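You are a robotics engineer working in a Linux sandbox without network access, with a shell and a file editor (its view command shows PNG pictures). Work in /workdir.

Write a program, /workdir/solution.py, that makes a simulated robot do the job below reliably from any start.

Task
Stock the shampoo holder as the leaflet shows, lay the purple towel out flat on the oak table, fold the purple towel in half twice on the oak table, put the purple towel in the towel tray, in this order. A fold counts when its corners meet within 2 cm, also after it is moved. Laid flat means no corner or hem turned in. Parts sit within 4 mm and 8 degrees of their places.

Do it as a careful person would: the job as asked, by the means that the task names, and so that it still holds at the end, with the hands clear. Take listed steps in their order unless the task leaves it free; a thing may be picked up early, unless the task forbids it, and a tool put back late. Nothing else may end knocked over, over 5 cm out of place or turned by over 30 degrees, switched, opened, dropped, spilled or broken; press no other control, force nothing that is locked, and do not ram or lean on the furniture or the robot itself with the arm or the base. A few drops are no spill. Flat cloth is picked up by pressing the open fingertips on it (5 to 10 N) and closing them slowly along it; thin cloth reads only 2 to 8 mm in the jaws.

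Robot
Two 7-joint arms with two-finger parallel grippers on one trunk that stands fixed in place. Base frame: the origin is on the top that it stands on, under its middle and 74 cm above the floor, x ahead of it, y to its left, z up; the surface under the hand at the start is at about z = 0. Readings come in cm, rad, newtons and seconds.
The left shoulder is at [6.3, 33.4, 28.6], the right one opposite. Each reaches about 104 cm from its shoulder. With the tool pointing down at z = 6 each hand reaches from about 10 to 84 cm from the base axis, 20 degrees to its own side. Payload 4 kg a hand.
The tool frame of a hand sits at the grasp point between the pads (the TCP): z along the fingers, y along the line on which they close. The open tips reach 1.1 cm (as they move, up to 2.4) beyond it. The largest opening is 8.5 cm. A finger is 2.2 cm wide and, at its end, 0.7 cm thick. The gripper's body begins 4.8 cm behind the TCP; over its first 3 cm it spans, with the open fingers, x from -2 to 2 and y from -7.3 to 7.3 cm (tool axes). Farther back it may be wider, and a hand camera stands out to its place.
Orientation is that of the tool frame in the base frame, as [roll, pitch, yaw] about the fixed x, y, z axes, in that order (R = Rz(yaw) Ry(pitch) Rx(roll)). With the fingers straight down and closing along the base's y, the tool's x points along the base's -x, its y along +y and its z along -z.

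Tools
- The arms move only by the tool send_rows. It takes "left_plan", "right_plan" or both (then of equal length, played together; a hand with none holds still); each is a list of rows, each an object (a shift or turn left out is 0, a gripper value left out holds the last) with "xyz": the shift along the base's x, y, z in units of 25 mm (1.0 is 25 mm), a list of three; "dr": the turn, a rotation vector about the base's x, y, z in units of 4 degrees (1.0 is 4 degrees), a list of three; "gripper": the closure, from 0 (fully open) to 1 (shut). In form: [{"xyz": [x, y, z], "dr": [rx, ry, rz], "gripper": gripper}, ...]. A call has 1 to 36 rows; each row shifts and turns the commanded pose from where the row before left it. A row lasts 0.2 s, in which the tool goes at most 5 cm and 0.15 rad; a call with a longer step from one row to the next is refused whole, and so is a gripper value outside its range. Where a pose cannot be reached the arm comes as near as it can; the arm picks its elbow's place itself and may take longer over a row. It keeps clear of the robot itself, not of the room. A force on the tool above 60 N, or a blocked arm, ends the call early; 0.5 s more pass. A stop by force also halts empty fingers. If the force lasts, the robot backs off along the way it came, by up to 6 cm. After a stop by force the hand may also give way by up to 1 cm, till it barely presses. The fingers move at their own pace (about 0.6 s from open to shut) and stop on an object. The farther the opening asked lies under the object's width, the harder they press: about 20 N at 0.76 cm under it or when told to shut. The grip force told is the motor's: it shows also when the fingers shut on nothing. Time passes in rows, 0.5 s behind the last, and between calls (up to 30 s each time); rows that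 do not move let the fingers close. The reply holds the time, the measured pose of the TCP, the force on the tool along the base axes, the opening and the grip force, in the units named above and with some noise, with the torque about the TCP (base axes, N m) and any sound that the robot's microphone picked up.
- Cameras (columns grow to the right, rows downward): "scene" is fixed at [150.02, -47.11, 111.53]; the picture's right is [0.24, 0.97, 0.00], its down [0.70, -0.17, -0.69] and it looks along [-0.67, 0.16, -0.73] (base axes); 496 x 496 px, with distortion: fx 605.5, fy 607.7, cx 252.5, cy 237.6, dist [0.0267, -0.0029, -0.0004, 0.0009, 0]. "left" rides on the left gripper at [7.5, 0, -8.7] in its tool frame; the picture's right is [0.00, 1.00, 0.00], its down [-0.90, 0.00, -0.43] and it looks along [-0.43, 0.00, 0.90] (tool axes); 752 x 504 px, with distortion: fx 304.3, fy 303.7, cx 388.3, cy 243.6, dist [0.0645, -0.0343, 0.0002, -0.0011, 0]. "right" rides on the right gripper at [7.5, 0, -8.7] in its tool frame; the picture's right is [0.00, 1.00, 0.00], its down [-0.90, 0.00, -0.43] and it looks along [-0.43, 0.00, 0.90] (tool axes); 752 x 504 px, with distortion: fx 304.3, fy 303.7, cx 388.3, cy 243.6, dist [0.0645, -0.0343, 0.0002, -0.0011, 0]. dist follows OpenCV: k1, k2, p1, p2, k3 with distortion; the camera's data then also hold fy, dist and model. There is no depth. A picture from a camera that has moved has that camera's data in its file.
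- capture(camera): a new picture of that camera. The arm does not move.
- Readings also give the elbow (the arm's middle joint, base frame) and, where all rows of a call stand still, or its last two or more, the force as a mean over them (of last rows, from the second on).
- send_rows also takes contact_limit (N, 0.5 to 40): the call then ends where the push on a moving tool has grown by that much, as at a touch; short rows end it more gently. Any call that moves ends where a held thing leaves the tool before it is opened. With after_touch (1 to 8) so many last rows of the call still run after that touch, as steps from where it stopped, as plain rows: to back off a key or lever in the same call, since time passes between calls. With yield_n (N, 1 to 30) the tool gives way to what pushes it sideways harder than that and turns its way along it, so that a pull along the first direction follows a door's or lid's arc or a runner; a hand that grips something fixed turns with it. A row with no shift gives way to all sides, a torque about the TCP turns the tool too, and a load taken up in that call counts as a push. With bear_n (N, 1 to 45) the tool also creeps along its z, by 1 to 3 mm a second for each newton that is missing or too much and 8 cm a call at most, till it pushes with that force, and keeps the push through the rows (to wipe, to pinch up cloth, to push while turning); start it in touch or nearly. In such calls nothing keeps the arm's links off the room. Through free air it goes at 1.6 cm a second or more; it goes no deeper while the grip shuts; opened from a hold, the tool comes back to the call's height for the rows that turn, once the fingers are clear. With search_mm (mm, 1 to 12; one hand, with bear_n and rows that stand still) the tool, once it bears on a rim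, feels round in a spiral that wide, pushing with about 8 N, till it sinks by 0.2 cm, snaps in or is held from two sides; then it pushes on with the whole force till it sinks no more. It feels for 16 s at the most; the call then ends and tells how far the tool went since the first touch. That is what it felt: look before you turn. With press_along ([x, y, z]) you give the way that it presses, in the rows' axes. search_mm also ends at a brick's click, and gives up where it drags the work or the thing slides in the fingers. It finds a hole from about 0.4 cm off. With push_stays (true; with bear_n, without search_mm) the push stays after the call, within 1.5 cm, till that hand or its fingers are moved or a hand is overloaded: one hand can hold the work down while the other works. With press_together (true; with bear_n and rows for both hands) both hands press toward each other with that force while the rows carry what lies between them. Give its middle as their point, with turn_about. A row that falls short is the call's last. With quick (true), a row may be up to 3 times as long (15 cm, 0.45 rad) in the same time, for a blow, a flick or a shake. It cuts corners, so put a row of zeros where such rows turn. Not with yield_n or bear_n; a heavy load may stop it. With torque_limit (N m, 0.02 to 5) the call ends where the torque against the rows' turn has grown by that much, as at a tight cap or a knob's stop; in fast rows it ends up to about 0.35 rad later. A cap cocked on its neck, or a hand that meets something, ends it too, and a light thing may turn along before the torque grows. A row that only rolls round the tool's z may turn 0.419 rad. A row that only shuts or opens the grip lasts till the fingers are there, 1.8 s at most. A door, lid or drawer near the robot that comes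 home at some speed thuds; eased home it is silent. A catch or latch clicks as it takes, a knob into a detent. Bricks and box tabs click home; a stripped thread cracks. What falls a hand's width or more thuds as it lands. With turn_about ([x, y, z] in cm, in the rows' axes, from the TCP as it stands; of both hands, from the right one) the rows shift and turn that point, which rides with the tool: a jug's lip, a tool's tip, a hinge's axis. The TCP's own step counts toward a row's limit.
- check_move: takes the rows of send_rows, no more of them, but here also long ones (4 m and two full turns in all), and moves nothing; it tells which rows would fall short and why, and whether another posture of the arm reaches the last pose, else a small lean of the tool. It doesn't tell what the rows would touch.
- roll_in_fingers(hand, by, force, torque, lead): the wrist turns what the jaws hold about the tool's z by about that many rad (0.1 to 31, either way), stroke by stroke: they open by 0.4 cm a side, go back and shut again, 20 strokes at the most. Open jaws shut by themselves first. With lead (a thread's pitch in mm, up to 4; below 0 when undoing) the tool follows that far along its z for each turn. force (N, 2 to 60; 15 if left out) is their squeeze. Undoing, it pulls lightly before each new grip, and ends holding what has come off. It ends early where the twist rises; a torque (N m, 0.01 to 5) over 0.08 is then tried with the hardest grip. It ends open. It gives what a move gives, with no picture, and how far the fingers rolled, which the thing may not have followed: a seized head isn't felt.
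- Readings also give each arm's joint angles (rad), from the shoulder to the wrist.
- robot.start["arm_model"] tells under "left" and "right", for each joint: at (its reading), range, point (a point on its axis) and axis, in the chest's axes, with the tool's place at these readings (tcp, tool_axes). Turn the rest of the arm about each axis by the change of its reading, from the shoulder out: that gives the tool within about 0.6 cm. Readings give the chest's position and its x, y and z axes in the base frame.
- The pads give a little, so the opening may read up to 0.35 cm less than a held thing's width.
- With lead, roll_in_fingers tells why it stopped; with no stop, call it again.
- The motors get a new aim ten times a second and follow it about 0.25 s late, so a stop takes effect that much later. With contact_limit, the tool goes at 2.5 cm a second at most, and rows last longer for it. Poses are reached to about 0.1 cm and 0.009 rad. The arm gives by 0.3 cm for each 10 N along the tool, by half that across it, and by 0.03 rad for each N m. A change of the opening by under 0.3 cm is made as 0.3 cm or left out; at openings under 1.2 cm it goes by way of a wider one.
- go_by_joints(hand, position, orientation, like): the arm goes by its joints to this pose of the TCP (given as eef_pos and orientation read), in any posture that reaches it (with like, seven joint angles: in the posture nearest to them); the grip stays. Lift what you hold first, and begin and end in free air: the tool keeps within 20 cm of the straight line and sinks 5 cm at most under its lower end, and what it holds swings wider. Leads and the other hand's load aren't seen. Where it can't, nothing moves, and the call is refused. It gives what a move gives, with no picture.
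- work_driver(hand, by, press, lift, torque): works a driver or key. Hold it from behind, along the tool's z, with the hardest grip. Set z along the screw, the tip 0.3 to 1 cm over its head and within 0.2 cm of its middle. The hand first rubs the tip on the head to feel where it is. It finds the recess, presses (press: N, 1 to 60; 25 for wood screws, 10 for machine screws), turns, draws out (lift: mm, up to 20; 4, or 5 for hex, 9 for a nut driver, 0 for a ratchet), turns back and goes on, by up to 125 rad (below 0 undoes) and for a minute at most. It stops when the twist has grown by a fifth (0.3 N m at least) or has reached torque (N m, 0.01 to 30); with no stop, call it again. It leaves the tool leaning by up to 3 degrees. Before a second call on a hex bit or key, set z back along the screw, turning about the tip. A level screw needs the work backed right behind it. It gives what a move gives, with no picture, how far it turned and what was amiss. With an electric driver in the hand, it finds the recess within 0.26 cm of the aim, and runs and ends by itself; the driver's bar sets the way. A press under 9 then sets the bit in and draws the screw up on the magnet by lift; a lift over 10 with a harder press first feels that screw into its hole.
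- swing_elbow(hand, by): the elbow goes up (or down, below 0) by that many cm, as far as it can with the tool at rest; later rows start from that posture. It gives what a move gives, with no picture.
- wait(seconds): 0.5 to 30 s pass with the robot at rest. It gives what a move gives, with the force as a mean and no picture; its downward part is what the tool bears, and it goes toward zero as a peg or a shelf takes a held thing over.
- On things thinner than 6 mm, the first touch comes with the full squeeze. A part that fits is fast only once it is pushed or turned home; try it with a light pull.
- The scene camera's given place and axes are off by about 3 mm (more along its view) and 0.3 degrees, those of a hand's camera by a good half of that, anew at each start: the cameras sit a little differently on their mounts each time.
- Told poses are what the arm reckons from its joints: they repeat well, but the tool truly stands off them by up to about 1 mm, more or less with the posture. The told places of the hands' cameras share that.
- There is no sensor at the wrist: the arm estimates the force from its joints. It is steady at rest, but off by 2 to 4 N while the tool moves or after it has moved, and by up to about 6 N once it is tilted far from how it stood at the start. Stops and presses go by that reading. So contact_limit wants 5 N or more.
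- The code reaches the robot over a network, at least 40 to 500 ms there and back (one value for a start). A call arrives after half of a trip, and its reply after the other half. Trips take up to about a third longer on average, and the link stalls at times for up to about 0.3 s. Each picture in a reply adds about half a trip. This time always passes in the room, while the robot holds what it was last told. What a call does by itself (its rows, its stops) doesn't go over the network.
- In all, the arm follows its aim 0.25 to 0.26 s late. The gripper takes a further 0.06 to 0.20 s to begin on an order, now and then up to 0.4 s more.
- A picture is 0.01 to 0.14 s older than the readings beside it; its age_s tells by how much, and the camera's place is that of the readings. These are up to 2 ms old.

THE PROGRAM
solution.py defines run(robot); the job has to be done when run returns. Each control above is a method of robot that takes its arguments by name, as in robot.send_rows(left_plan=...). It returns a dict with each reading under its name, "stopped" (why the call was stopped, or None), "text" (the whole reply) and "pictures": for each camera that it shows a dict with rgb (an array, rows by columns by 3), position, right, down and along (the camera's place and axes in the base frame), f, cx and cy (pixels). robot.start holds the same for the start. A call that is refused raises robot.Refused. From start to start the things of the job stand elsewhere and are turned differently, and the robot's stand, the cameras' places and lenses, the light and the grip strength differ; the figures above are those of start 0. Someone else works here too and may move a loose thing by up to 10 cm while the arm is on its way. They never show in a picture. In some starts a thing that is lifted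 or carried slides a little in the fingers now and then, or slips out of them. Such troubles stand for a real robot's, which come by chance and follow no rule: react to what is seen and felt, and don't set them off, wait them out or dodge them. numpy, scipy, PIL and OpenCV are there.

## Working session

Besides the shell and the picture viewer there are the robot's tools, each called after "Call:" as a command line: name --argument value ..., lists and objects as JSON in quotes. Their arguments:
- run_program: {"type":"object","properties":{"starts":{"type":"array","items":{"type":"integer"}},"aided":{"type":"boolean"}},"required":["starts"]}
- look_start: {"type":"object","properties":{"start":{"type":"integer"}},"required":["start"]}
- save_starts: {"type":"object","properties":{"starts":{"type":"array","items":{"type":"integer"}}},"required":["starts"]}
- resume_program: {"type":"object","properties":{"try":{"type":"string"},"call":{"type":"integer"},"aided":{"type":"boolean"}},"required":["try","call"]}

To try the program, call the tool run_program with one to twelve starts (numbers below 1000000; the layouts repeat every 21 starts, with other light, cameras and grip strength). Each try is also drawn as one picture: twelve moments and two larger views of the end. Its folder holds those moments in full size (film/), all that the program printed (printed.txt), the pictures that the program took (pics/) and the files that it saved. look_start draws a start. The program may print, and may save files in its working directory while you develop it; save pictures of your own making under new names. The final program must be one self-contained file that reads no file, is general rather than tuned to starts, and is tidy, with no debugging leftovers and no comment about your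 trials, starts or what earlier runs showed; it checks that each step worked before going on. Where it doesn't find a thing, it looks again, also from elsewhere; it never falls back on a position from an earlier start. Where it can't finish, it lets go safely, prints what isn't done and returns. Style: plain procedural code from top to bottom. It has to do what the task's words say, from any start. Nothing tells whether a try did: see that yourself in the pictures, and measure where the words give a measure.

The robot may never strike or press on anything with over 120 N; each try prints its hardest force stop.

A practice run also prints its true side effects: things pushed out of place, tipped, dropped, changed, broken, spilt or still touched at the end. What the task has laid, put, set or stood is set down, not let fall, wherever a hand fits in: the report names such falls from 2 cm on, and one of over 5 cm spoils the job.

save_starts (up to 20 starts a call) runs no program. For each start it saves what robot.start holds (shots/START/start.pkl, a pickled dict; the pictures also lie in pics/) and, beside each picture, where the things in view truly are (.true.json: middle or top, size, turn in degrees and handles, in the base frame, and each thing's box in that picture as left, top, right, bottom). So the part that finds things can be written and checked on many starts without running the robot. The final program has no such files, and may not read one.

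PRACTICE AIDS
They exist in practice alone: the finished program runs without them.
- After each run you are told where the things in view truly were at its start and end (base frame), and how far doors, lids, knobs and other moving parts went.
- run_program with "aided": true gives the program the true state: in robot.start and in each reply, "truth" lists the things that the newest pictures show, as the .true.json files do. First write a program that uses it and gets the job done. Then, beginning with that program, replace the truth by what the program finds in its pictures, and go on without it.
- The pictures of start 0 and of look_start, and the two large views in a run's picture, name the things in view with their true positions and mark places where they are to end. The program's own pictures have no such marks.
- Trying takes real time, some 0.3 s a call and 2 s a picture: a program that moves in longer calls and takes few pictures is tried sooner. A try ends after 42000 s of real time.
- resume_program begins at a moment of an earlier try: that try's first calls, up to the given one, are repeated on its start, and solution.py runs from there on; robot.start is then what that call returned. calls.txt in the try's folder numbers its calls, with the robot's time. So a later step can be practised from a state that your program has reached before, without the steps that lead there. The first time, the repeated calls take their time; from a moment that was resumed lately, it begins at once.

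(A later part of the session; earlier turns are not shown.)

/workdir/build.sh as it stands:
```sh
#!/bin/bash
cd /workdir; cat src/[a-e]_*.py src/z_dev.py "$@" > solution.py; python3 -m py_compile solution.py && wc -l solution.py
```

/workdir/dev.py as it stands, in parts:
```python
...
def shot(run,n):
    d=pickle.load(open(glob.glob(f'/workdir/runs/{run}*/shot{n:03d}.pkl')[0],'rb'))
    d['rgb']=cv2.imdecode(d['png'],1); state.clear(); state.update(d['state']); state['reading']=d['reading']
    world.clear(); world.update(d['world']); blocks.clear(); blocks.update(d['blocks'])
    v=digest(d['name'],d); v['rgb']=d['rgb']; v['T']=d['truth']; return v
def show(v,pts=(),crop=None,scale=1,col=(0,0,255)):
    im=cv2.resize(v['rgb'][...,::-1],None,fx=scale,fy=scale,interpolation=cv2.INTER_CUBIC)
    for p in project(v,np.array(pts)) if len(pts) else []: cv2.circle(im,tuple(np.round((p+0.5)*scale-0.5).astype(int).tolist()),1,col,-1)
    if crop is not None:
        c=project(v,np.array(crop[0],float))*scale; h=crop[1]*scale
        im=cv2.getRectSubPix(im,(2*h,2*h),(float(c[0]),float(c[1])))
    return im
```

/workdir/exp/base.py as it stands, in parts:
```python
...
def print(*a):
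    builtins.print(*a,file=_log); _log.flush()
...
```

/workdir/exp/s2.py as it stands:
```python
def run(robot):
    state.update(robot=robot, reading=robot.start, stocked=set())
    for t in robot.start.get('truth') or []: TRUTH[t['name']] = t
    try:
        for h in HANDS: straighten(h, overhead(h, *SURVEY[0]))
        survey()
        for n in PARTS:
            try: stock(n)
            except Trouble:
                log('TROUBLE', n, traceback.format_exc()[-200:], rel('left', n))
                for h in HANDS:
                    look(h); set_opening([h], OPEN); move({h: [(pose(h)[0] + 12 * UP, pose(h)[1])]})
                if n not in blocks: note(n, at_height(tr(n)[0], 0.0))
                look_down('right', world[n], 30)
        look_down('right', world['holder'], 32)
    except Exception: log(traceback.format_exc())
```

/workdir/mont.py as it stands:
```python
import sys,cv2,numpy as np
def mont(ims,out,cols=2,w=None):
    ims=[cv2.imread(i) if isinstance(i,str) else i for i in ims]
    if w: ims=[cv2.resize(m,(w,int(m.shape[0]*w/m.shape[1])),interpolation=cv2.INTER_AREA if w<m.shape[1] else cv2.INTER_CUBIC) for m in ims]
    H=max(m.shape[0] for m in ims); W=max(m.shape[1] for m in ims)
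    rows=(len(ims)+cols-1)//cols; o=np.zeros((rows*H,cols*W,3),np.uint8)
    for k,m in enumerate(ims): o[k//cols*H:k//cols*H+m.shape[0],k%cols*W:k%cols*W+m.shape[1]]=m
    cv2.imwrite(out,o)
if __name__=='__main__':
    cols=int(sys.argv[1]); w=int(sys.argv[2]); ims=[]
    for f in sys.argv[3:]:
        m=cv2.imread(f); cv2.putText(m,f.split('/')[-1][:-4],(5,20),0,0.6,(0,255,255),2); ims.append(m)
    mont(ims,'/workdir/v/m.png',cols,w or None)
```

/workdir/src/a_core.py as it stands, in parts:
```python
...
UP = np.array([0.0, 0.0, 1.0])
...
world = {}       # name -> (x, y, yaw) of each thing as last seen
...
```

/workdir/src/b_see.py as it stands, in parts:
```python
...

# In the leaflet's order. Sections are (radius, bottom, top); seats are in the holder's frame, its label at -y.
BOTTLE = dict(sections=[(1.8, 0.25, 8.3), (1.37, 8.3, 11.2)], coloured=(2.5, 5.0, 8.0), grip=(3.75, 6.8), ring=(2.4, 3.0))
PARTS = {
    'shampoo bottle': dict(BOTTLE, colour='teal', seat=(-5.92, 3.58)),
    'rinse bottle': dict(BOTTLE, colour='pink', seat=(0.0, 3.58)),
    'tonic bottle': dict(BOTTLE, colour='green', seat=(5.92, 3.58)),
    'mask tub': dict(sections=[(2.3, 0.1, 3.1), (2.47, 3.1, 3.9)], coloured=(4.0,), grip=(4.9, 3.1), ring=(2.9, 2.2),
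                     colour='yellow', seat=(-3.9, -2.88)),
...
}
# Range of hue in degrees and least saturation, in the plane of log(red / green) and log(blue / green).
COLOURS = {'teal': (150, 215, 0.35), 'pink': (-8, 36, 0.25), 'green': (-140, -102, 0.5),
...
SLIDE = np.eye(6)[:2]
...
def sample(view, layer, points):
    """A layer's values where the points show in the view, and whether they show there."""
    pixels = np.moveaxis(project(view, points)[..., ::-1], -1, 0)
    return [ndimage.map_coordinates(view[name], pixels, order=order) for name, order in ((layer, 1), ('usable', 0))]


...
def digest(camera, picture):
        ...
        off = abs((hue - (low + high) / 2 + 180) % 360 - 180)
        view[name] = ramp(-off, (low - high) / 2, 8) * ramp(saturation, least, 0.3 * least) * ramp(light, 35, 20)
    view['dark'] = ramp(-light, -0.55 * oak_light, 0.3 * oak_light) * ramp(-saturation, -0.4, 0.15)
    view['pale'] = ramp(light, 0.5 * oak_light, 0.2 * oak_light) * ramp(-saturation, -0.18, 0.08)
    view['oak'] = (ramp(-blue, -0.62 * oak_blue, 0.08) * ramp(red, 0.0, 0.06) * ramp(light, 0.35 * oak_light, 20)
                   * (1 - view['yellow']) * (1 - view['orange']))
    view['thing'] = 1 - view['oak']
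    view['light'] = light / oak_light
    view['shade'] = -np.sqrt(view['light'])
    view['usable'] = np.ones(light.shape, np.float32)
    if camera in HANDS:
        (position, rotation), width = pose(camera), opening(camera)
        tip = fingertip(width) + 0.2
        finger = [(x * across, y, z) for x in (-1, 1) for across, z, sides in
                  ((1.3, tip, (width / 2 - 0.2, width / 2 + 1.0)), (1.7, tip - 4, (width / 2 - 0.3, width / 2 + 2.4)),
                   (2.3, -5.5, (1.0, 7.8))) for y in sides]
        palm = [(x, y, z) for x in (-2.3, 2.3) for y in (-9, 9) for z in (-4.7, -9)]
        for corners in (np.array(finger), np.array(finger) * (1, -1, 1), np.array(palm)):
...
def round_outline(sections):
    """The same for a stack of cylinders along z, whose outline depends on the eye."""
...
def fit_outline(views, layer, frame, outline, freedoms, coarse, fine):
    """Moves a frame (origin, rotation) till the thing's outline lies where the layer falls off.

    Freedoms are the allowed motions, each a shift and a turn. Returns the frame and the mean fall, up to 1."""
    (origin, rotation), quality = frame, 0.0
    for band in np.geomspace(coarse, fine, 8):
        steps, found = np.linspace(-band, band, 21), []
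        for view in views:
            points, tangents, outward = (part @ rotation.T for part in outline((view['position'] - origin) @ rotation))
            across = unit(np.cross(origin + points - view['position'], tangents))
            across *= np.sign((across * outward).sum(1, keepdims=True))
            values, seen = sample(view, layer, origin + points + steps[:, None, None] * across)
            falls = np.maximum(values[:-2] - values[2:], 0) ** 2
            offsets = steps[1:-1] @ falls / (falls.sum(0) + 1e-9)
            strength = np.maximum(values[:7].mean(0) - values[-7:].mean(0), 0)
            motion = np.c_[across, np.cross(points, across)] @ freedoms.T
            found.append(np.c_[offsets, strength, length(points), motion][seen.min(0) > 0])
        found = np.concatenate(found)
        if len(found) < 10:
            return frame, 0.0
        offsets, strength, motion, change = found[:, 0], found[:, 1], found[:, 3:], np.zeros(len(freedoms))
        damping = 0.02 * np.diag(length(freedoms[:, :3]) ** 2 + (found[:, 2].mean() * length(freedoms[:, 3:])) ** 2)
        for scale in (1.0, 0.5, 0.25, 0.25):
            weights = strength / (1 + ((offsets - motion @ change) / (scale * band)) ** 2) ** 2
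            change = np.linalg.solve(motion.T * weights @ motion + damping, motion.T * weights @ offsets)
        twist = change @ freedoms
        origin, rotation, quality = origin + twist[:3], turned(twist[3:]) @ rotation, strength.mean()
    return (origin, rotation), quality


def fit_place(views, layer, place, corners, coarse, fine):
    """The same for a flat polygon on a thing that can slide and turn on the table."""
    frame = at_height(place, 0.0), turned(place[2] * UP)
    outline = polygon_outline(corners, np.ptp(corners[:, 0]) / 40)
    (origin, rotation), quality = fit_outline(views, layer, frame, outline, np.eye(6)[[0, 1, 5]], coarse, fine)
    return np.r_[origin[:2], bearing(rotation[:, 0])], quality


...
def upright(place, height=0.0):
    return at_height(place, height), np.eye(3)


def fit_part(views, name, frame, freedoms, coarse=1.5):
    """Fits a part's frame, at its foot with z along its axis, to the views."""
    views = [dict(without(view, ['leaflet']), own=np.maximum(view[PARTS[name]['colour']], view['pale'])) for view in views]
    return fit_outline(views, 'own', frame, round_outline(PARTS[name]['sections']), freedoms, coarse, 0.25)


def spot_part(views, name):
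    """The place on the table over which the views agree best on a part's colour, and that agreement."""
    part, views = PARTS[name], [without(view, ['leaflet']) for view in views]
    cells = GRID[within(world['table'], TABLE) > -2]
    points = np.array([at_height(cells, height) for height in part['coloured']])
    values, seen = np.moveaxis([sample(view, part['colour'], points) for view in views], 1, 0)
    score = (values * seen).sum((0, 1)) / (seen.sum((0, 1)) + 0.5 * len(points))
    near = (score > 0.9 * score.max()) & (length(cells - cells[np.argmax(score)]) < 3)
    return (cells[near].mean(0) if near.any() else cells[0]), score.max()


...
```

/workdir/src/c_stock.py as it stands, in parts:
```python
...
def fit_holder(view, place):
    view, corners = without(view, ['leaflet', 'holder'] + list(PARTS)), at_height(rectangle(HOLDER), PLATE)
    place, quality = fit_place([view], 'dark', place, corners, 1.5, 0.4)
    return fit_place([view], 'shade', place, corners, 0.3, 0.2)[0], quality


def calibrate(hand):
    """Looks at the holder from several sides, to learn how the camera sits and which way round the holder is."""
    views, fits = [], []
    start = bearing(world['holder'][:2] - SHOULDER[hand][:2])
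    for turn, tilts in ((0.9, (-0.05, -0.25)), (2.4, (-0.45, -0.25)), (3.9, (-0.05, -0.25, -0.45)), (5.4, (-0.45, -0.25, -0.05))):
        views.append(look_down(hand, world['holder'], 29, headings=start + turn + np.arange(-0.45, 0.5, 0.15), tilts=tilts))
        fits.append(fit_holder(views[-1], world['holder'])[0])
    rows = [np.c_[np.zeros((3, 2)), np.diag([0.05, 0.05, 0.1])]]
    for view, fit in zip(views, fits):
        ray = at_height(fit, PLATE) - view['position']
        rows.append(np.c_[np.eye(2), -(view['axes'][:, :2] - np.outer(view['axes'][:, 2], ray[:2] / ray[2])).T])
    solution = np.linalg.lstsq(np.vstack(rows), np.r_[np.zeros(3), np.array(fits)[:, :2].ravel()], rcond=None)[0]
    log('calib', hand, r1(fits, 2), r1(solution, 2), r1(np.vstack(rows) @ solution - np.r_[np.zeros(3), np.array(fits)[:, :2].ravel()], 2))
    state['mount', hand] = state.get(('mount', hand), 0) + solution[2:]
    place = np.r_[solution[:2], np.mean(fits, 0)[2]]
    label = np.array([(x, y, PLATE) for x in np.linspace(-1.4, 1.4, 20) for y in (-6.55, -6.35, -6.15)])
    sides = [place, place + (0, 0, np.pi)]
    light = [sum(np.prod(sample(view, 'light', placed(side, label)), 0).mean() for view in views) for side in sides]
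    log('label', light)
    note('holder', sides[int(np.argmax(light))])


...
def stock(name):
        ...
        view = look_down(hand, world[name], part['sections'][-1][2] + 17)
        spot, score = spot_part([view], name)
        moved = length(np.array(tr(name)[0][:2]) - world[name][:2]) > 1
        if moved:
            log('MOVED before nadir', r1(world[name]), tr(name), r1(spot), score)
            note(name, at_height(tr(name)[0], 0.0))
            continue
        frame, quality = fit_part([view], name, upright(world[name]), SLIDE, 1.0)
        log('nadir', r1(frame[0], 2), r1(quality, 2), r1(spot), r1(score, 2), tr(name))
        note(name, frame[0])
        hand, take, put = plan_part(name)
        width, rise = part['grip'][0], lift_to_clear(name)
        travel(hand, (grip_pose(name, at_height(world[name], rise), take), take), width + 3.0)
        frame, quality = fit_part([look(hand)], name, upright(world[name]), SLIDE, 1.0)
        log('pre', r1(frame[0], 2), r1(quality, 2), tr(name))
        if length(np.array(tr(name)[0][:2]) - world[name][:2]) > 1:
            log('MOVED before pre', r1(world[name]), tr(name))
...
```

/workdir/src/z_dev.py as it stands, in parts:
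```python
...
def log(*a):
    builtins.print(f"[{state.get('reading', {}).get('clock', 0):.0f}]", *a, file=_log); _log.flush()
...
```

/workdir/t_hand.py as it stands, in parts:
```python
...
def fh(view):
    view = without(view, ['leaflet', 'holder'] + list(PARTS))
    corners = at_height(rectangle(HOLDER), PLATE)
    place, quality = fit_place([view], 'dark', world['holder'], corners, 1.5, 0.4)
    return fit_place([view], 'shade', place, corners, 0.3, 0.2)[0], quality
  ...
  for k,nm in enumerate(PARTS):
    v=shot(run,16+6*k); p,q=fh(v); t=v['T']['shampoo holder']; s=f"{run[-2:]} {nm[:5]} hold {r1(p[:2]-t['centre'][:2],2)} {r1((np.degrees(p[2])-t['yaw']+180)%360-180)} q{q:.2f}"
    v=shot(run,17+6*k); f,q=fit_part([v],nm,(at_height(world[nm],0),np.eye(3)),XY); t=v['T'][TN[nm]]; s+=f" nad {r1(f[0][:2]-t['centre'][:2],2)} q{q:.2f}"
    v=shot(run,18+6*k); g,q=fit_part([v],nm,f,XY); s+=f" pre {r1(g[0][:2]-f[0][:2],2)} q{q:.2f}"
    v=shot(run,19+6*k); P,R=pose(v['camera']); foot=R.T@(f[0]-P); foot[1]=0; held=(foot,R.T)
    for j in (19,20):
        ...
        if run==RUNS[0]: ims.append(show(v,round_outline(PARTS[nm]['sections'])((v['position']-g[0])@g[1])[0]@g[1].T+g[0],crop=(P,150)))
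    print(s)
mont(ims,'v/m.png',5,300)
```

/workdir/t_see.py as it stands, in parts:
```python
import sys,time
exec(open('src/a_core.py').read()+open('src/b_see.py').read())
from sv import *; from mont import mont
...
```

```bash
cd /workdir; python3 - <<'E'
s=open('src/b_see.py').read()
s=s.replace("""    view['shade'] = -np.sqrt(view['light'])
""","""    view['edge'] = np.sqrt(sum(slope ** 2 for slope in np.gradient(np.sqrt(rgb), axis=(0, 1))).sum(-1))
""")
s=s.replace("""            values, seen = sample(view, layer, origin + points + steps[:, None, None] * across)
            falls = np.maximum(values[:-2] - values[2:], 0) ** 2
""","""            probes = origin + points + steps[:, None, None] * across
            values, seen = sample(view, layer, probes)
            falls = np.maximum(values[:-2] - values[2:], 0) ** 2 if band > 0.33 else sample(view, 'edge', probes[1:-1])[0] ** 4
""")
s=s.replace("offsets = steps[1:-1] @ falls / (falls.sum(0) + 1e-9)","offsets = steps[1:-1] @ falls / (falls.sum(0) + 1e-12)")
s=s.replace("np.geomspace(coarse, fine, 8)","np.geomspace(coarse, fine, 10)").replace("freedoms, coarse, 0.25)","freedoms, coarse, 0.2)")
open('src/b_see.py','w').write(s)
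s=open('src/c_stock.py').read()
a=s.index("    place, quality = fit_place([view], 'dark'"); b=s.index("def calibrate")
s=s[:a]+"    return fit_place([view], 'dark', place, corners, 1.5, 0.18)\n\n\n"+s[b:]
open('src/c_stock.py','w').write(s)
s=open('t_hand.py').read()
s=s.replace("p,q=fh(v)","p,q=fit_holder(v,world['holder'])")
s=s[:s.index("    v=shot(run,19+6*k)")]+"    print(s)\n"
open('t_nad.py','w').write(s)
E
python3 t_nad.py
```

```text
53 shamp hold [0.08, -0.04] 0.2 q0.74 nad [-0.01, -0.1] q0.61 pre [-0.05, 0.03] q0.60
53 rinse hold [-0.1, -0.05] 0.0 q0.73 nad [-0.26, 0.0] q0.57 pre [0.32, -0.07] q0.72
53 tonic hold [-0.08, -0.07] 0.1 q0.77 nad [-0.12, -0.05] q0.52 pre [0.1, -0.04] q0.66
53 mask  hold [0.03, -0.11] 0.1 q0.69 nad [0.08, -0.15] q0.98 pre [-0.07, 0.06] q0.77
53 scalp hold [-0.08, -0.11] 0.1 q0.72 nad [0.09, -0.19] q0.77 pre [-0.04, 0.04] q0.77
54 shamp hold [0.03, 0.05] -0.0 q0.81 nad [0.03, 0.13] q0.88 pre [0.05, -0.06] q0.66
54 rinse hold [0.04, 0.06] -0.1 q0.82 nad [0.03, 0.14] q0.71 pre [0.08, -0.0] q0.77
54 tonic hold [0.02, 0.06] -0.0 q0.77 nad [0.06, 0.02] q0.65 pre [0.02, 0.06] q0.95
54 mask  hold [-0.0, 0.07] 0.0 q0.72 nad [-0.01, 0.06] q0.86 pre [0.01, 0.02] q0.62
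54 scalp hold [-0.0, 0.05] 0.0 q0.76 nad [0.13, 0.08] q0.70 pre [-0.09, -0.01] q0.88
55 shamp hold [-0.02, -0.06] -0.3 q0.75 nad [0.04, 0.05] q0.62 pre [0.15, -0.08] q0.52
55 rinse hold [0.05, -0.13] -0.3 q0.73 nad [-0.05, -0.08] q0.64 pre [-0.04, -0.01] q0.85
55 tonic hold [0.11, -0.09] -0.3 q0.67 nad [0.21, -0.16] q0.64 pre [-0.17, 0.08] q0.65
55 mask  hold [0.11, -0.08] -0.3 q0.67 nad [0.09, -0.1] q0.96 pre [-0.16, -0.05] q0.85
55 scalp hold [0.04, -0.12] -0.3 q0.72 nad [0.1, -0.1] q0.89 pre [-0.01, -0.0] q0.73
56 shamp hold [0.14, 0.12] -0.5 q0.84 nad [0.22, 0.15] q0.55 pre [-0.13, -0.16] q0.60
56 rinse hold [0.18, 0.05] -0.5 q0.78 nad [0.15, 0.14] q0.84 pre [-0.01, -0.11] q0.79
56 tonic hold [0.21, 0.07] -0.5 q0.76 nad [-0.09, -0.02] q0.48 pre [0.18, 0.13] q0.52
56 mask  hold [0.19, 0.07] -0.5 q0.76 nad [0.11, 0.03] q0.74 pre [0.05, -0.03] q0.49
56 scalp hold [0.13, 0.09] -0.5 q0.74 nad [0.21, 0.12] q0.53 pre [0.04, -0.1] q0.79
```

```bash
cd /workdir; cat > t_v.py <<'E'
exec(open('/workdir/dev.py').read())
ims=[]
for run,k in (('020_start53',1),('020_start56',2),('020_start55',0),('020_start56',3),('020_start53',4)):
    nm=list(PARTS)[k]; v=shot(run,17+6*k); g,q=fit_part([v],nm,upright(world[nm]),SLIDE)
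    c=g[0]+PARTS[nm]['sections'][0][2]*UP
    ims.append(show(v,round_outline(PARTS[nm]['sections'])((v['position']-g[0])@g[1])[0]@g[1].T+g[0],crop=(c,40),scale=4))
    w=dict(v,rgb=(255*np.dstack([v[PARTS[nm]['colour']],v['pale'],np.clip(v['edge'],0,1)])).astype(np.uint8)); ims.append(show(w,crop=(c,40),scale=4))
mont(ims[::2]+ims[1::2],'v/m.png',5,300)
E
python3 t_v.py
```

```text
(no output)
```

View /workdir/v/m.png

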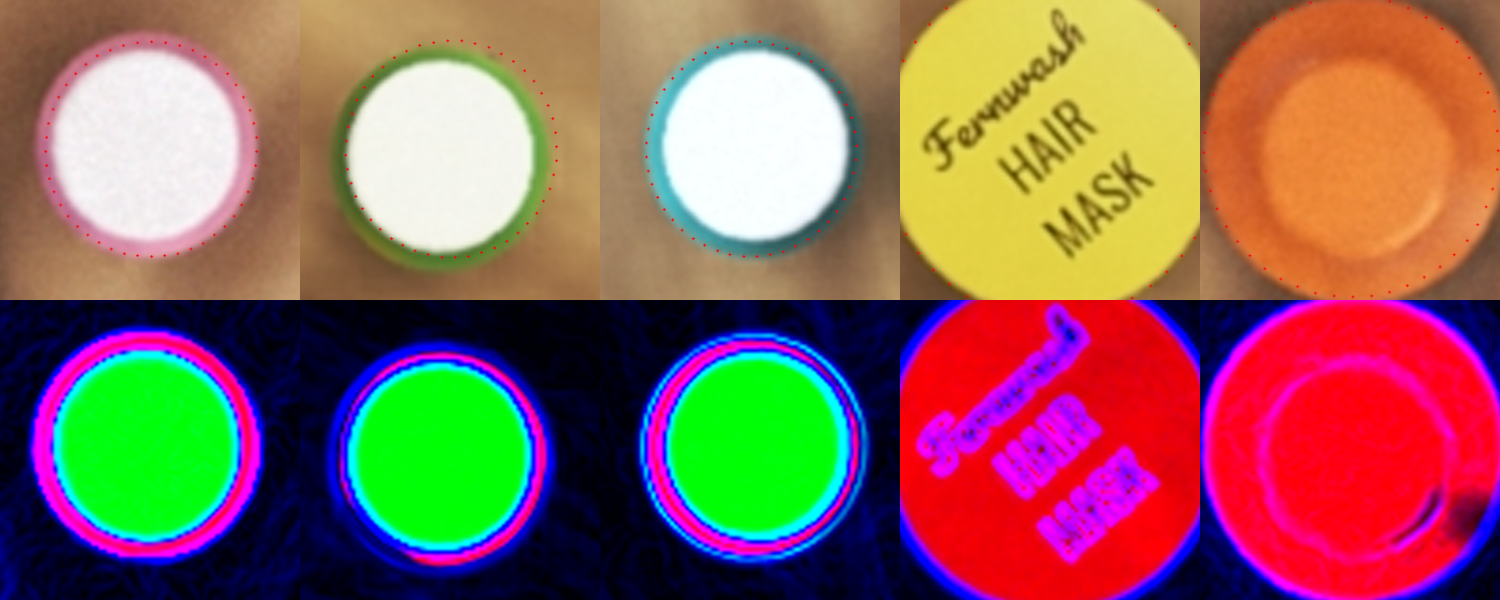

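```bash
cd /workdir; python3 - <<'E'
s=open('src/b_see.py').read()
old=s[s.index("# In the leaflet's order"):s.index("# Range of hue")]
new='''# In the leaflet's order. Sections are (radius, bottom, top), the crown is the circle best seen from above,
# a grip is (width, height), a ring (outer radius, top); seats are in the holder's frame, its label at -y.
BOTTLE = dict(sections=[(1.85, 0.2, 8.1), (1.37, 8.1, 11.2)], coloured=(2.5, 5.0, 8.0), crown=('pale', 1.37, 11.2),
              grip=(3.75, 6.8), ring=(2.4, 3.0))
PARTS = {
    'shampoo bottle': dict(BOTTLE, colour='teal', seat=(-5.92, 3.58)),
    'rinse bottle': dict(BOTTLE, colour='pink', seat=(0.0, 3.58)),
    'tonic bottle': dict(BOTTLE, colour='green', seat=(5.92, 3.58)),
    'mask tub': dict(sections=[(2.3, 0.1, 3.1), (2.47, 3.1, 3.9)], coloured=(4.0,), crown=('yellow', 2.47, 3.9),
                     grip=(4.9, 3.1), ring=(2.9, 2.2), colour='yellow', seat=(-3.9, -2.88)),
    'scalp brush': dict(sections=[(2.55, 0.74, 1.34), (1.45, 1.34, 4.44)], coloured=(2.0, 4.0), crown=('orange', 2.55, 1.34),
                        grip=(3.0, 3.8), ring=(3.05, 2.2), colour='orange', seat=(3.9, -2.88)),
}
'''
s=s.replace(old,new)
s=s.replace("""def spot_part(""","""def fit_crown(view, name, frame):
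    \"\"\"Where exactly an upright part stands, from a view straight down on it.\"\"\"
    layer, radius, height = PARTS[name]['crown']
    return fit_outline([view], layer, frame, round_outline([(radius, height - 0.2, height)]), SLIDE, 0.7, 0.2)


def spot_part(""")
open('src/b_see.py','w').write(s)
s=open('src/c_stock.py').read()
s=s.replace("""        log('nadir',""","""        frame, quality = fit_crown(view, name, frame)
        log('nadir',""")
open('src/c_stock.py','w').write(s)
s=open('t_nad.py').read()
s=s.replace("np.eye(3)),XY);","np.eye(3)),XY); f,q=fit_crown(v,nm,f);")
open('t_nad.py','w').write(s)
E
python3 t_nad.py; ./build.sh exp/s2.py
```

```text
53 shamp hold [0.08, -0.04] 0.2 q0.74 nad [0.04, -0.05] q0.95 pre [-0.1, -0.02] q0.63
53 rinse hold [-0.1, -0.05] 0.0 q0.73 nad [-0.15, -0.01] q1.00 pre [0.21, -0.06] q0.81
53 tonic hold [-0.08, -0.07] 0.1 q0.77 nad [-0.07, -0.01] q0.99 pre [0.06, -0.08] q0.65
53 mask  hold [0.03, -0.11] 0.1 q0.69 nad [0.08, -0.15] q0.98 pre [-0.07, 0.06] q0.77
53 scalp hold [-0.08, -0.11] 0.1 q0.72 nad [0.09, -0.19] q0.77 pre [-0.04, 0.04] q0.77
54 shamp hold [0.03, 0.05] -0.0 q0.81 nad [0.05, 0.04] q0.99 pre [0.02, 0.03] q0.63
54 rinse hold [0.04, 0.06] -0.1 q0.82 nad [0.09, 0.12] q1.00 pre [0.03, 0.01] q0.81
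54 tonic hold [0.02, 0.06] -0.0 q0.77 nad [0.01, 0.07] q0.99 pre [0.03, 0.01] q0.95
54 mask  hold [-0.0, 0.07] 0.0 q0.72 nad [-0.01, 0.06] q0.86 pre [0.01, 0.02] q0.62
54 scalp hold [-0.0, 0.05] 0.0 q0.76 nad [0.13, 0.09] q0.69 pre [-0.09, -0.02] q0.88
55 shamp hold [-0.02, -0.06] -0.3 q0.75 nad [0.1, 0.07] q0.93 pre [0.09, -0.1] q0.54
55 rinse hold [0.05, -0.13] -0.3 q0.73 nad [-0.01, -0.09] q0.99 pre [-0.06, -0.0] q0.88
55 tonic hold [0.11, -0.09] -0.3 q0.67 nad [0.18, -0.12] q0.99 pre [-0.13, 0.04] q0.64
55 mask  hold [0.11, -0.08] -0.3 q0.67 nad [0.08, -0.1] q0.96 pre [-0.16, -0.05] q0.85
55 scalp hold [0.04, -0.12] -0.3 q0.72 nad [0.09, -0.1] q0.89 pre [-0.01, -0.0] q0.73
56 shamp hold [0.14, 0.12] -0.5 q0.84 nad [0.1, 0.13] q1.00 pre [-0.01, -0.14] q0.56
56 rinse hold [0.18, 0.05] -0.5 q0.78 nad [0.12, 0.04] q0.96 pre [0.03, -0.01] q0.74
56 tonic hold [0.21, 0.07] -0.5 q0.76 nad [0.12, 0.08] q0.99 pre [0.17, 0.19] q0.33
56 mask  hold [0.19, 0.07] -0.5 q0.76 nad [0.11, 0.03] q0.74 pre [0.05, -0.04] q0.49
56 scalp hold [0.13, 0.09] -0.5 q0.74 nad [0.21, 0.12] q0.54 pre [0.04, -0.1] q0.79
873 solution.py
```

Call:
run_program --starts '[57,58,59,60,61,62,63,64,65,66]' --aided true

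```text
start 57: the program ran to its end; ended at 234 s after 148 calls; force stops 0; side effects: none; picture: runs/021_start57/film.png
truly, at the start (base frame, cm): shampoo holder middle [58.6, -35.8, 1.5], turned 5.0 degrees; small shampoo bottle middle [86.5, -22.2, 5.8], turned 2.0 degrees; small rinse bottle middle [71.3, -47.3, 5.8], turned -13.0 degrees; scalp tonic bottle middle [76.7, -30.5, 5.8], turned -22.0 degrees; small mask tub middle [75.8, -40.0, 2.1], turned 119.0 degrees; scalp brush middle [57.3, -15.6, 2.4], turned 60.0 degrees; purple towel middle [69.7, 7.9, 2.2], its own corners [[72.3, 7.9, 0.3], [76.9, -0.3, 2.6], [75.2, 0.3, 5.2], [52.4, 9.2, 0.8]], 31% lying open; oak table top [54.8, 4.0, 0.0], turned 90.0 degrees; towel tray top [73.0, 40.5, 0.5], turned 90.0 degrees; shampoo holder leaflet middle [33.2, -15.1, 13.3], turned 91.0 degrees
truly, at the end (base frame, cm): shampoo holder middle [58.6, -35.8, 1.5], turned 4.0 degrees; small shampoo bottle middle [52.4, -32.6, 6.6], turned -103.0 degrees; small rinse bottle middle [58.3, -32.2, 6.6], turned 153.0 degrees; scalp tonic bottle middle [64.4, -31.8, 6.6], turned -23.0 degrees; small mask tub middle [54.9, -39.3, 2.9], turned -91.0 degrees; scalp brush middle [63.0, -38.5, 3.2], turned 90.0 degrees; purple towel middle [69.7, 7.9, 2.2], its own corners [[72.3, 7.9, 0.3], [76.9, -0.3, 2.6], [75.2, 0.3, 5.2], [52.4, 9.2, 0.8]], 31% lying open; oak table top [54.8, 4.0, 0.0], turned 90.0 degrees; towel tray top [73.0, 40.5, 0.5], turned 90.0 degrees; shampoo holder leaflet middle [33.2, -15.1, 13.3], turned 91.0 degrees

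start 58: the program ran to its end; ended at 218 s after 142 calls; force stops 0; side effects: none; picture: runs/021_start58/film.png
truly, at the start (base frame, cm): shampoo holder middle [46.1, -33.5, 1.5], turned -36.0 degrees; small shampoo bottle middle [79.8, -48.6, 5.8], turned 54.0 degrees; small rinse bottle middle [63.6, -35.4, 5.8], turned 128.0 degrees; scalp tonic bottle middle [59.7, -20.9, 5.8], turned 178.0 degrees; small mask tub middle [73.2, -22.8, 2.1], turned -41.0 degrees; scalp brush middle [79.0, -38.9, 2.4], turned -123.0 degrees; purple towel middle [37.6, -15.7, 2.2], its own corners [[38.6, -12.7, 0.3], [48.3, -13.3, 1.7], [47.3, -15.5, 4.7], [25.8, -28.4, 0.8]], 28% lying open; oak table top [28.8, -22.1, 0.0], turned 135.0 degrees; towel tray top [15.9, 16.6, 0.5], turned 135.0 degrees; shampoo holder leaflet middle [34.2, -59.4, 13.3], turned 129.0 degrees; towel tray middle [15.9, 16.6, 1.1], turned 135.0 degrees
truly, at the end (base frame, cm): shampoo holder middle [46.1, -33.5, 1.5], turned -36.0 degrees; small shampoo bottle middle [43.5, -27.1, 6.6], turned -51.0 degrees; small rinse bottle middle [48.2, -30.5, 6.6], turned -127.0 degrees; scalp tonic bottle middle [53.0, -34.1, 6.6], turned -91.0 degrees; small mask tub middle [41.0, -33.3, 2.9], turned -11.0 degrees; scalp brush middle [47.6, -38.3, 3.2], turned -19.0 degrees; purple towel middle [37.6, -15.7, 2.2], its own corners [[38.6, -12.7, 0.3], [48.3, -13.3, 1.7], [47.3, -15.5, 4.7], [25.8, -28.4, 0.8]], 28% lying open; oak table top [28.8, -22.1, 0.0], turned 135.0 degrees; towel tray top [15.9, 16.6, 0.5], turned 135.0 degrees; shampoo holder leaflet middle [34.2, -59.4, 13.3], turned 129.0 degrees

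start 59: the program ran to its end; ended at 253 s after 148 calls; force stops 0; side effects: none; picture: runs/021_start59/film.png
truly, at the start (base frame, cm): shampoo holder middle [59.3, -43.9, 1.5], turned 17.0 degrees; small shampoo bottle middle [84.6, -35.4, 5.8], turned -161.0 degrees; small rinse bottle middle [70.8, -20.9, 5.8], turned -116.0 degrees; scalp tonic bottle middle [81.2, -25.8, 5.8], turned -43.0 degrees; small mask tub middle [53.8, -19.9, 2.1], turned -89.0 degrees; scalp brush middle [75.8, -49.0, 2.4], turned -22.0 degrees; purple towel middle [39.3, -10.7, 2.1], its own corners [[40.5, -8.2, 0.3], [50.1, -10.1, 2.3], [48.8, -10.5, 5.2], [28.0, -23.7, 0.8]], 30% lying open; oak table top [28.8, -22.1, 0.0], turned 135.0 degrees; towel tray top [15.9, 16.6, 0.5], turned 135.0 degrees; shampoo holder leaflet middle [34.3, -57.8, 13.3], turned 130.0 degrees
truly, at the end (base frame, cm): shampoo holder middle [59.0, -44.0, 1.5], turned 16.0 degrees; small shampoo bottle middle [52.2, -42.2, 6.6], turned 55.0 degrees; small rinse bottle middle [58.0, -40.6, 6.6], turned -160.0 degrees; scalp tonic bottle middle [63.8, -39.0, 6.6], turned -29.0 degrees; small mask tub middle [55.9, -48.2, 2.9], turned -40.0 degrees; scalp brush middle [63.6, -45.9, 3.2], turned 68.0 degrees; purple towel middle [39.3, -10.7, 2.1], its own corners [[40.5, -8.2, 0.3], [50.1, -10.1, 2.3], [48.8, -10.5, 5.2], [28.0, -23.7, 0.8]], 30% lying open; oak table top [28.8, -22.1, 0.0], turned 135.0 degrees; towel tray top [15.9, 16.6, 0.5], turned 135.0 degrees; shampoo holder leaflet middle [34.3, -57.8, 13.3], turned 130.0 degrees

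start 60: the program ran to its end; ended at 207 s after 142 calls; force stops 0; side effects: none; picture: runs/021_start60/film.png
truly, at the start (base frame, cm): shampoo holder middle [58.5, -47.0, 1.5], turned -14.0 degrees; small shampoo bottle middle [52.6, -29.7, 5.8], turned -67.0 degrees; small rinse bottle middle [71.4, -17.2, 5.8], turned -135.0 degrees; scalp tonic bottle middle [48.1, -20.5, 5.8], turned -157.0 degrees; small mask tub middle [57.5, -8.9, 2.1], turned -178.0 degrees; scalp brush middle [76.1, -32.7, 2.4], turned 74.0 degrees; purple towel middle [36.4, -10.1, 2.0], its own corners [[38.9, -8.8, 0.3], [48.5, -11.7, 3.7], [44.6, -15.2, 3.6], [19.3, -14.0, 0.7]], 30% lying open; oak table top [28.8, -22.1, 0.0], turned 135.0 degrees; towel tray top [15.9, 16.6, 0.5], turned 135.0 degrees; shampoo holder leaflet middle [34.3, -54.0, 13.3], turned 136.0 degrees; towel tray middle [15.9, 16.6, 1.1], turned 135.0 degrees
truly, at the end (base frame, cm): shampoo holder middle [58.5, -47.0, 1.5], turned -14.0 degrees; small shampoo bottle middle [53.6, -41.9, 6.6], turned -96.0 degrees; small rinse bottle middle [59.3, -43.4, 6.6], turned -15.0 degrees; scalp tonic bottle middle [65.2, -45.0, 6.6], turned -67.0 degrees; small mask tub middle [54.0, -48.8, 2.9], turned -148.0 degrees; scalp brush middle [73.6, -37.0, 2.4], turned 64.0 degrees; purple towel middle [36.4, -10.1, 2.0], its own corners [[38.9, -8.8, 0.3], [48.5, -11.7, 3.7], [44.6, -15.2, 3.6], [19.3, -14.0, 0.7]], 30% lying open; oak table top [28.8, -22.1, 0.0], turned 135.0 degrees; towel tray top [15.9, 16.6, 0.5], turned 135.0 degrees; shampoo holder leaflet middle [34.3, -54.0, 13.3], turned 136.0 degrees

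start 61: the program ran to its end; ended at 268 s after 147 calls; force stops 0; side effects: none; picture: runs/021_start61/film.png
truly, at the start (base frame, cm): shampoo holder middle [60.0, -21.4, 1.5], turned 177.0 degrees; small shampoo bottle middle [76.0, -16.2, 5.8], turned -100.0 degrees; small rinse bottle middle [74.4, -27.2, 5.8], turned 44.0 degrees; scalp tonic bottle middle [67.9, 0.2, 5.8], turned 43.0 degrees; small mask tub middle [69.7, -39.3, 2.1], turned 120.0 degrees; scalp brush middle [85.6, -22.8, 2.4], turned -139.0 degrees; purple towel middle [63.3, 19.8, 2.1], its own corners [[66.5, 21.6, 0.3], [73.1, 15.6, 2.9], [71.1, 14.3, 4.4], [46.1, 16.3, 0.8]], 29% lying open; oak table top [54.8, 14.0, 0.0], turned 90.0 degrees; towel tray top [73.0, 50.5, 0.5], turned 90.0 degrees; shampoo holder leaflet middle [37.0, -15.0, 13.3], turned 87.0 degrees
truly, at the end (base frame, cm): shampoo holder middle [59.5, -22.0, 1.5], turned 179.0 degrees; small shampoo bottle middle [65.5, -25.6, 6.6], turned -142.0 degrees; small rinse bottle middle [59.5, -25.6, 6.6], turned 83.0 degrees; scalp tonic bottle middle [53.5, -25.6, 6.6], turned 15.0 degrees; small mask tub middle [63.5, -19.2, 2.9], turned -16.0 degrees; scalp brush middle [55.9, -18.9, 3.2], turned 101.0 degrees; purple towel middle [63.3, 19.8, 2.1], its own corners [[66.5, 21.6, 0.3], [73.1, 15.6, 2.9], [71.1, 14.3, 4.4], [46.1, 16.3, 0.8]], 29% lying open; oak table top [54.8, 14.0, 0.0], turned 90.0 degrees; towel tray top [73.0, 50.5, 0.5], turned 90.0 degrees; shampoo holder leaflet middle [37.0, -15.0, 13.3], turned 87.0 degrees

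start 62: the program ran to its end; ended at 211 s after 144 calls; force stops 0; side effects: none; picture: runs/021_start62/film.png
truly, at the start (base frame, cm): shampoo holder middle [58.6, -42.7, 1.5], turned 135.0 degrees; small shampoo bottle middle [80.1, -30.1, 5.8], turned -129.0 degrees; small rinse bottle middle [43.5, -26.6, 5.8], turned -66.0 degrees; scalp tonic bottle middle [73.2, -46.7, 5.8], turned -53.0 degrees; small mask tub middle [70.5, -33.2, 2.1], turned 116.0 degrees; scalp brush middle [57.6, -14.3, 2.4], turned 43.0 degrees; purple towel middle [38.8, -11.8, 2.0], its own corners [[40.5, -9.1, 0.3], [49.1, -11.0, 2.8], [48.2, -11.7, 4.3], [25.8, -23.4, 0.8]], 30% lying open; oak table top [28.8, -22.1, 0.0], turned 135.0 degrees; towel tray top [15.9, 16.6, 0.5], turned 135.0 degrees; shampoo holder leaflet middle [37.4, -58.8, 13.3], turned 118.0 degrees
truly, at the end (base frame, cm): shampoo holder middle [58.6, -42.9, 1.5], turned 134.0 degrees; small shampoo bottle middle [60.2, -49.6, 6.6], turned 110.0 degrees; small rinse bottle middle [56.0, -45.3, 6.6], turned 19.0 degrees; scalp tonic bottle middle [51.9, -41.0, 6.6], turned -54.0 degrees; small mask tub middle [63.5, -43.9, 2.9], turned -66.0 degrees; scalp brush middle [58.0, -38.1, 3.2], turned -166.0 degrees; purple towel middle [38.8, -11.8, 2.0], its own corners [[40.5, -9.1, 0.3], [49.1, -11.0, 2.8], [48.2, -11.7, 4.3], [25.8, -23.4, 0.8]], 30% lying open; oak table top [28.8, -22.1, 0.0], turned 135.0 degrees; towel tray top [15.9, 16.6, 0.5], turned 135.0 degrees; shampoo holder leaflet middle [37.4, -58.8, 13.3], turned 118.0 degrees

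start 63: the program ran to its end; ended at 251 s after 142 calls; force stops 0; side effects: none; picture: runs/021_start63/film.png
truly, at the start (base frame, cm): shampoo holder middle [52.1, -43.3, 1.5], turned 18.0 degrees; small shampoo bottle middle [47.0, -20.2, 5.8], turned -91.0 degrees; small rinse bottle middle [83.6, -37.1, 5.8], turned -33.0 degrees; scalp tonic bottle middle [71.3, -24.8, 5.8], turned -2.0 degrees; small mask tub middle [71.7, -48.1, 2.1], turned 42.0 degrees; scalp brush middle [57.2, -13.7, 2.4], turned 52.0 degrees; purple towel middle [29.9, -10.4, 2.1], its own corners [[32.3, -7.9, 0.3], [40.0, -11.4, 2.7], [38.8, -13.5, 4.5], [15.0, -20.2, 0.8]], 31% lying open; oak table top [28.8, -22.1, 0.0], turned 135.0 degrees; towel tray top [15.9, 16.6, 0.5], turned 135.0 degrees; shampoo holder leaflet middle [34.9, -60.6, 13.3], turned 129.0 degrees; towel tray middle [15.9, 16.6, 1.1], turned 135.0 degrees
truly, at the end (base frame, cm): shampoo holder middle [52.1, -43.3, 1.5], turned 18.0 degrees; small shampoo bottle middle [45.4, -41.8, 6.6], turned -122.0 degrees; small rinse bottle middle [51.1, -39.8, 6.6], turned 148.0 degrees; scalp tonic bottle middle [56.8, -38.1, 6.6], turned 147.0 degrees; small mask tub middle [49.4, -47.3, 2.9], turned 116.0 degrees; scalp brush middle [56.9, -45.0, 3.2], turned 97.0 degrees; purple towel middle [29.9, -10.4, 2.1], its own corners [[32.3, -7.9, 0.3], [40.0, -11.4, 2.7], [38.8, -13.5, 4.5], [15.0, -20.2, 0.8]], 31% lying open; oak table top [28.8, -22.1, 0.0], turned 135.0 degrees; towel tray top [15.9, 16.6, 0.5], turned 135.0 degrees; shampoo holder leaflet middle [34.9, -60.6, 13.3], turned 129.0 degrees

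start 64: the program ran to its end; ended at 240 s after 144 calls; force stops 0; side effects: none; picture: runs/021_start64/film.png
truly, at the start (base frame, cm): shampoo holder middle [50.1, -29.2, 1.5], turned -70.0 degrees; small shampoo bottle middle [71.2, -28.0, 5.8], turned 10.0 degrees; small rinse bottle middle [64.3, -33.6, 5.8], turned 174.0 degrees; scalp tonic bottle middle [46.9, -13.5, 5.8], turned 113.0 degrees; small mask tub middle [64.9, -45.0, 2.1], turned -85.0 degrees; scalp brush middle [76.7, -3.6, 2.4], turned -68.0 degrees; purple towel middle [64.3, 11.5, 2.1], its own corners [[67.2, 12.3, 0.3], [72.4, 5.2, 2.8], [70.3, 4.5, 4.1], [46.3, 11.0, 0.7]], 31% lying open; oak table top [49.8, 9.0, 0.0], turned 90.0 degrees; towel tray top [68.0, 45.5, 0.5], turned 90.0 degrees; shampoo holder leaflet middle [27.8, -25.0, 13.3], turned 94.0 degrees
truly, at the end (base frame, cm): shampoo holder middle [50.2, -29.3, 1.5], turned -71.0 degrees; small shampoo bottle middle [51.7, -22.5, 6.6], turned 175.0 degrees; small rinse bottle middle [53.7, -28.1, 6.6], turned -111.0 degrees; scalp tonic bottle middle [55.6, -33.9, 6.6], turned 158.0 degrees; small mask tub middle [46.1, -26.6, 2.9], turned -69.0 degrees; scalp brush middle [48.8, -34.2, 3.2], turned -23.0 degrees; purple towel middle [64.3, 11.5, 2.1], its own corners [[67.2, 12.3, 0.3], [72.4, 5.2, 2.8], [70.3, 4.5, 4.1], [46.3, 11.0, 0.7]], 31% lying open; oak table top [49.8, 9.0, 0.0], turned 90.0 degrees; towel tray top [68.0, 45.5, 0.5], turned 90.0 degrees; shampoo holder leaflet middle [27.8, -25.0, 13.3], turned 94.0 degrees

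start 65: the program ran to its end; ended at 230 s after 145 calls; force stops 0; side effects: none; picture: runs/021_start65/film.png
truly, at the start (base frame, cm): shampoo holder middle [57.8, -24.8, 1.5], turned -141.0 degrees; small shampoo bottle middle [62.6, -3.7, 5.8], turned 175.0 degrees; small rinse bottle middle [73.7, -34.7, 5.8], turned -20.0 degrees; scalp tonic bottle middle [49.6, 1.6, 5.8], turned -165.0 degrees; small mask tub middle [75.1, -11.6, 2.1], turned 146.0 degrees; scalp brush middle [75.5, -25.8, 2.4], turned 100.0 degrees; purple towel middle [59.7, 17.1, 2.2], its own corners [[63.6, 16.7, 0.3], [65.7, 8.3, 2.5], [63.6, 8.0, 3.9], [42.9, 22.4, 0.7]], 29% lying open; oak table top [49.8, 19.0, 0.0], turned 90.0 degrees; towel tray top [68.0, 55.5, 0.5], turned 90.0 degrees; shampoo holder leaflet middle [33.6, -8.6, 13.3], turned 92.0 degrees
truly, at the end (base frame, cm): shampoo holder middle [57.8, -24.8, 1.5], turned -141.0 degrees; small shampoo bottle middle [64.7, -23.8, 6.6], turned 159.0 degrees; small rinse bottle middle [60.1, -27.5, 6.6], turned 56.0 degrees; scalp tonic bottle middle [55.5, -31.3, 6.6], turned -120.0 degrees; small mask tub middle [59.1, -19.9, 2.9], turned 56.0 degrees; scalp brush middle [53.0, -25.0, 3.2], turned 56.0 degrees; purple towel middle [59.7, 17.1, 2.2], its own corners [[63.6, 16.7, 0.3], [65.7, 8.3, 2.5], [63.6, 8.0, 3.9], [42.9, 22.4, 0.7]], 29% lying open; oak table top [49.8, 19.0, 0.0], turned 90.0 degrees; towel tray top [68.0, 55.5, 0.5], turned 90.0 degrees; shampoo holder leaflet middle [33.6, -8.6, 13.3], turned 92.0 degrees

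start 66: the program ran to its end; ended at 224 s after 144 calls; force stops 0; side effects: none; picture: runs/021_start66/film.png
truly, at the start (base frame, cm): shampoo holder middle [46.1, -39.5, 1.5], turned -41.0 degrees; small shampoo bottle middle [38.4, -26.0, 5.8], turned -22.0 degrees; small rinse bottle middle [59.9, -26.4, 5.8], turned -144.0 degrees; scalp tonic bottle middle [61.8, -13.5, 5.8], turned 25.0 degrees; small mask tub middle [66.1, -19.7, 2.1], turned 158.0 degrees; scalp brush middle [80.1, -25.5, 2.4], turned -63.0 degrees; purple towel middle [42.6, -11.6, 2.1], its own corners [[45.6, -9.1, 0.3], [53.1, -13.7, 3.4], [51.7, -15.4, 4.5], [27.6, -20.3, 0.7]], 29% lying open; oak table top [28.8, -22.1, 0.0], turned 135.0 degrees; towel tray top [15.9, 16.6, 0.5], turned 135.0 degrees; shampoo holder leaflet middle [37.4, -62.5, 13.3], turned 127.0 degrees
truly, at the end (base frame, cm): shampoo holder middle [46.1, -39.5, 1.5], turned -41.0 degrees; small shampoo bottle middle [44.0, -32.9, 6.6], turned -36.0 degrees; small rinse bottle middle [48.6, -36.8, 6.6], turned -54.0 degrees; scalp tonic bottle middle [52.9, -40.7, 6.6], turned 70.0 degrees; small mask tub middle [41.2, -39.1, 2.9], turned 143.0 degrees; scalp brush middle [47.1, -44.3, 3.2], turned -18.0 degrees; purple towel middle [42.6, -11.6, 2.1], its own corners [[45.6, -9.1, 0.3], [53.1, -13.7, 3.4], [51.7, -15.4, 4.5], [27.6, -20.3, 0.7]], 29% lying open; oak table top [28.8, -22.1, 0.0], turned 135.0 degrees; towel tray top [15.9, 16.6, 0.5], turned 135.0 degrees; shampoo holder leaflet middle [37.4, -62.5, 13.3], turned 127.0 degrees
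```

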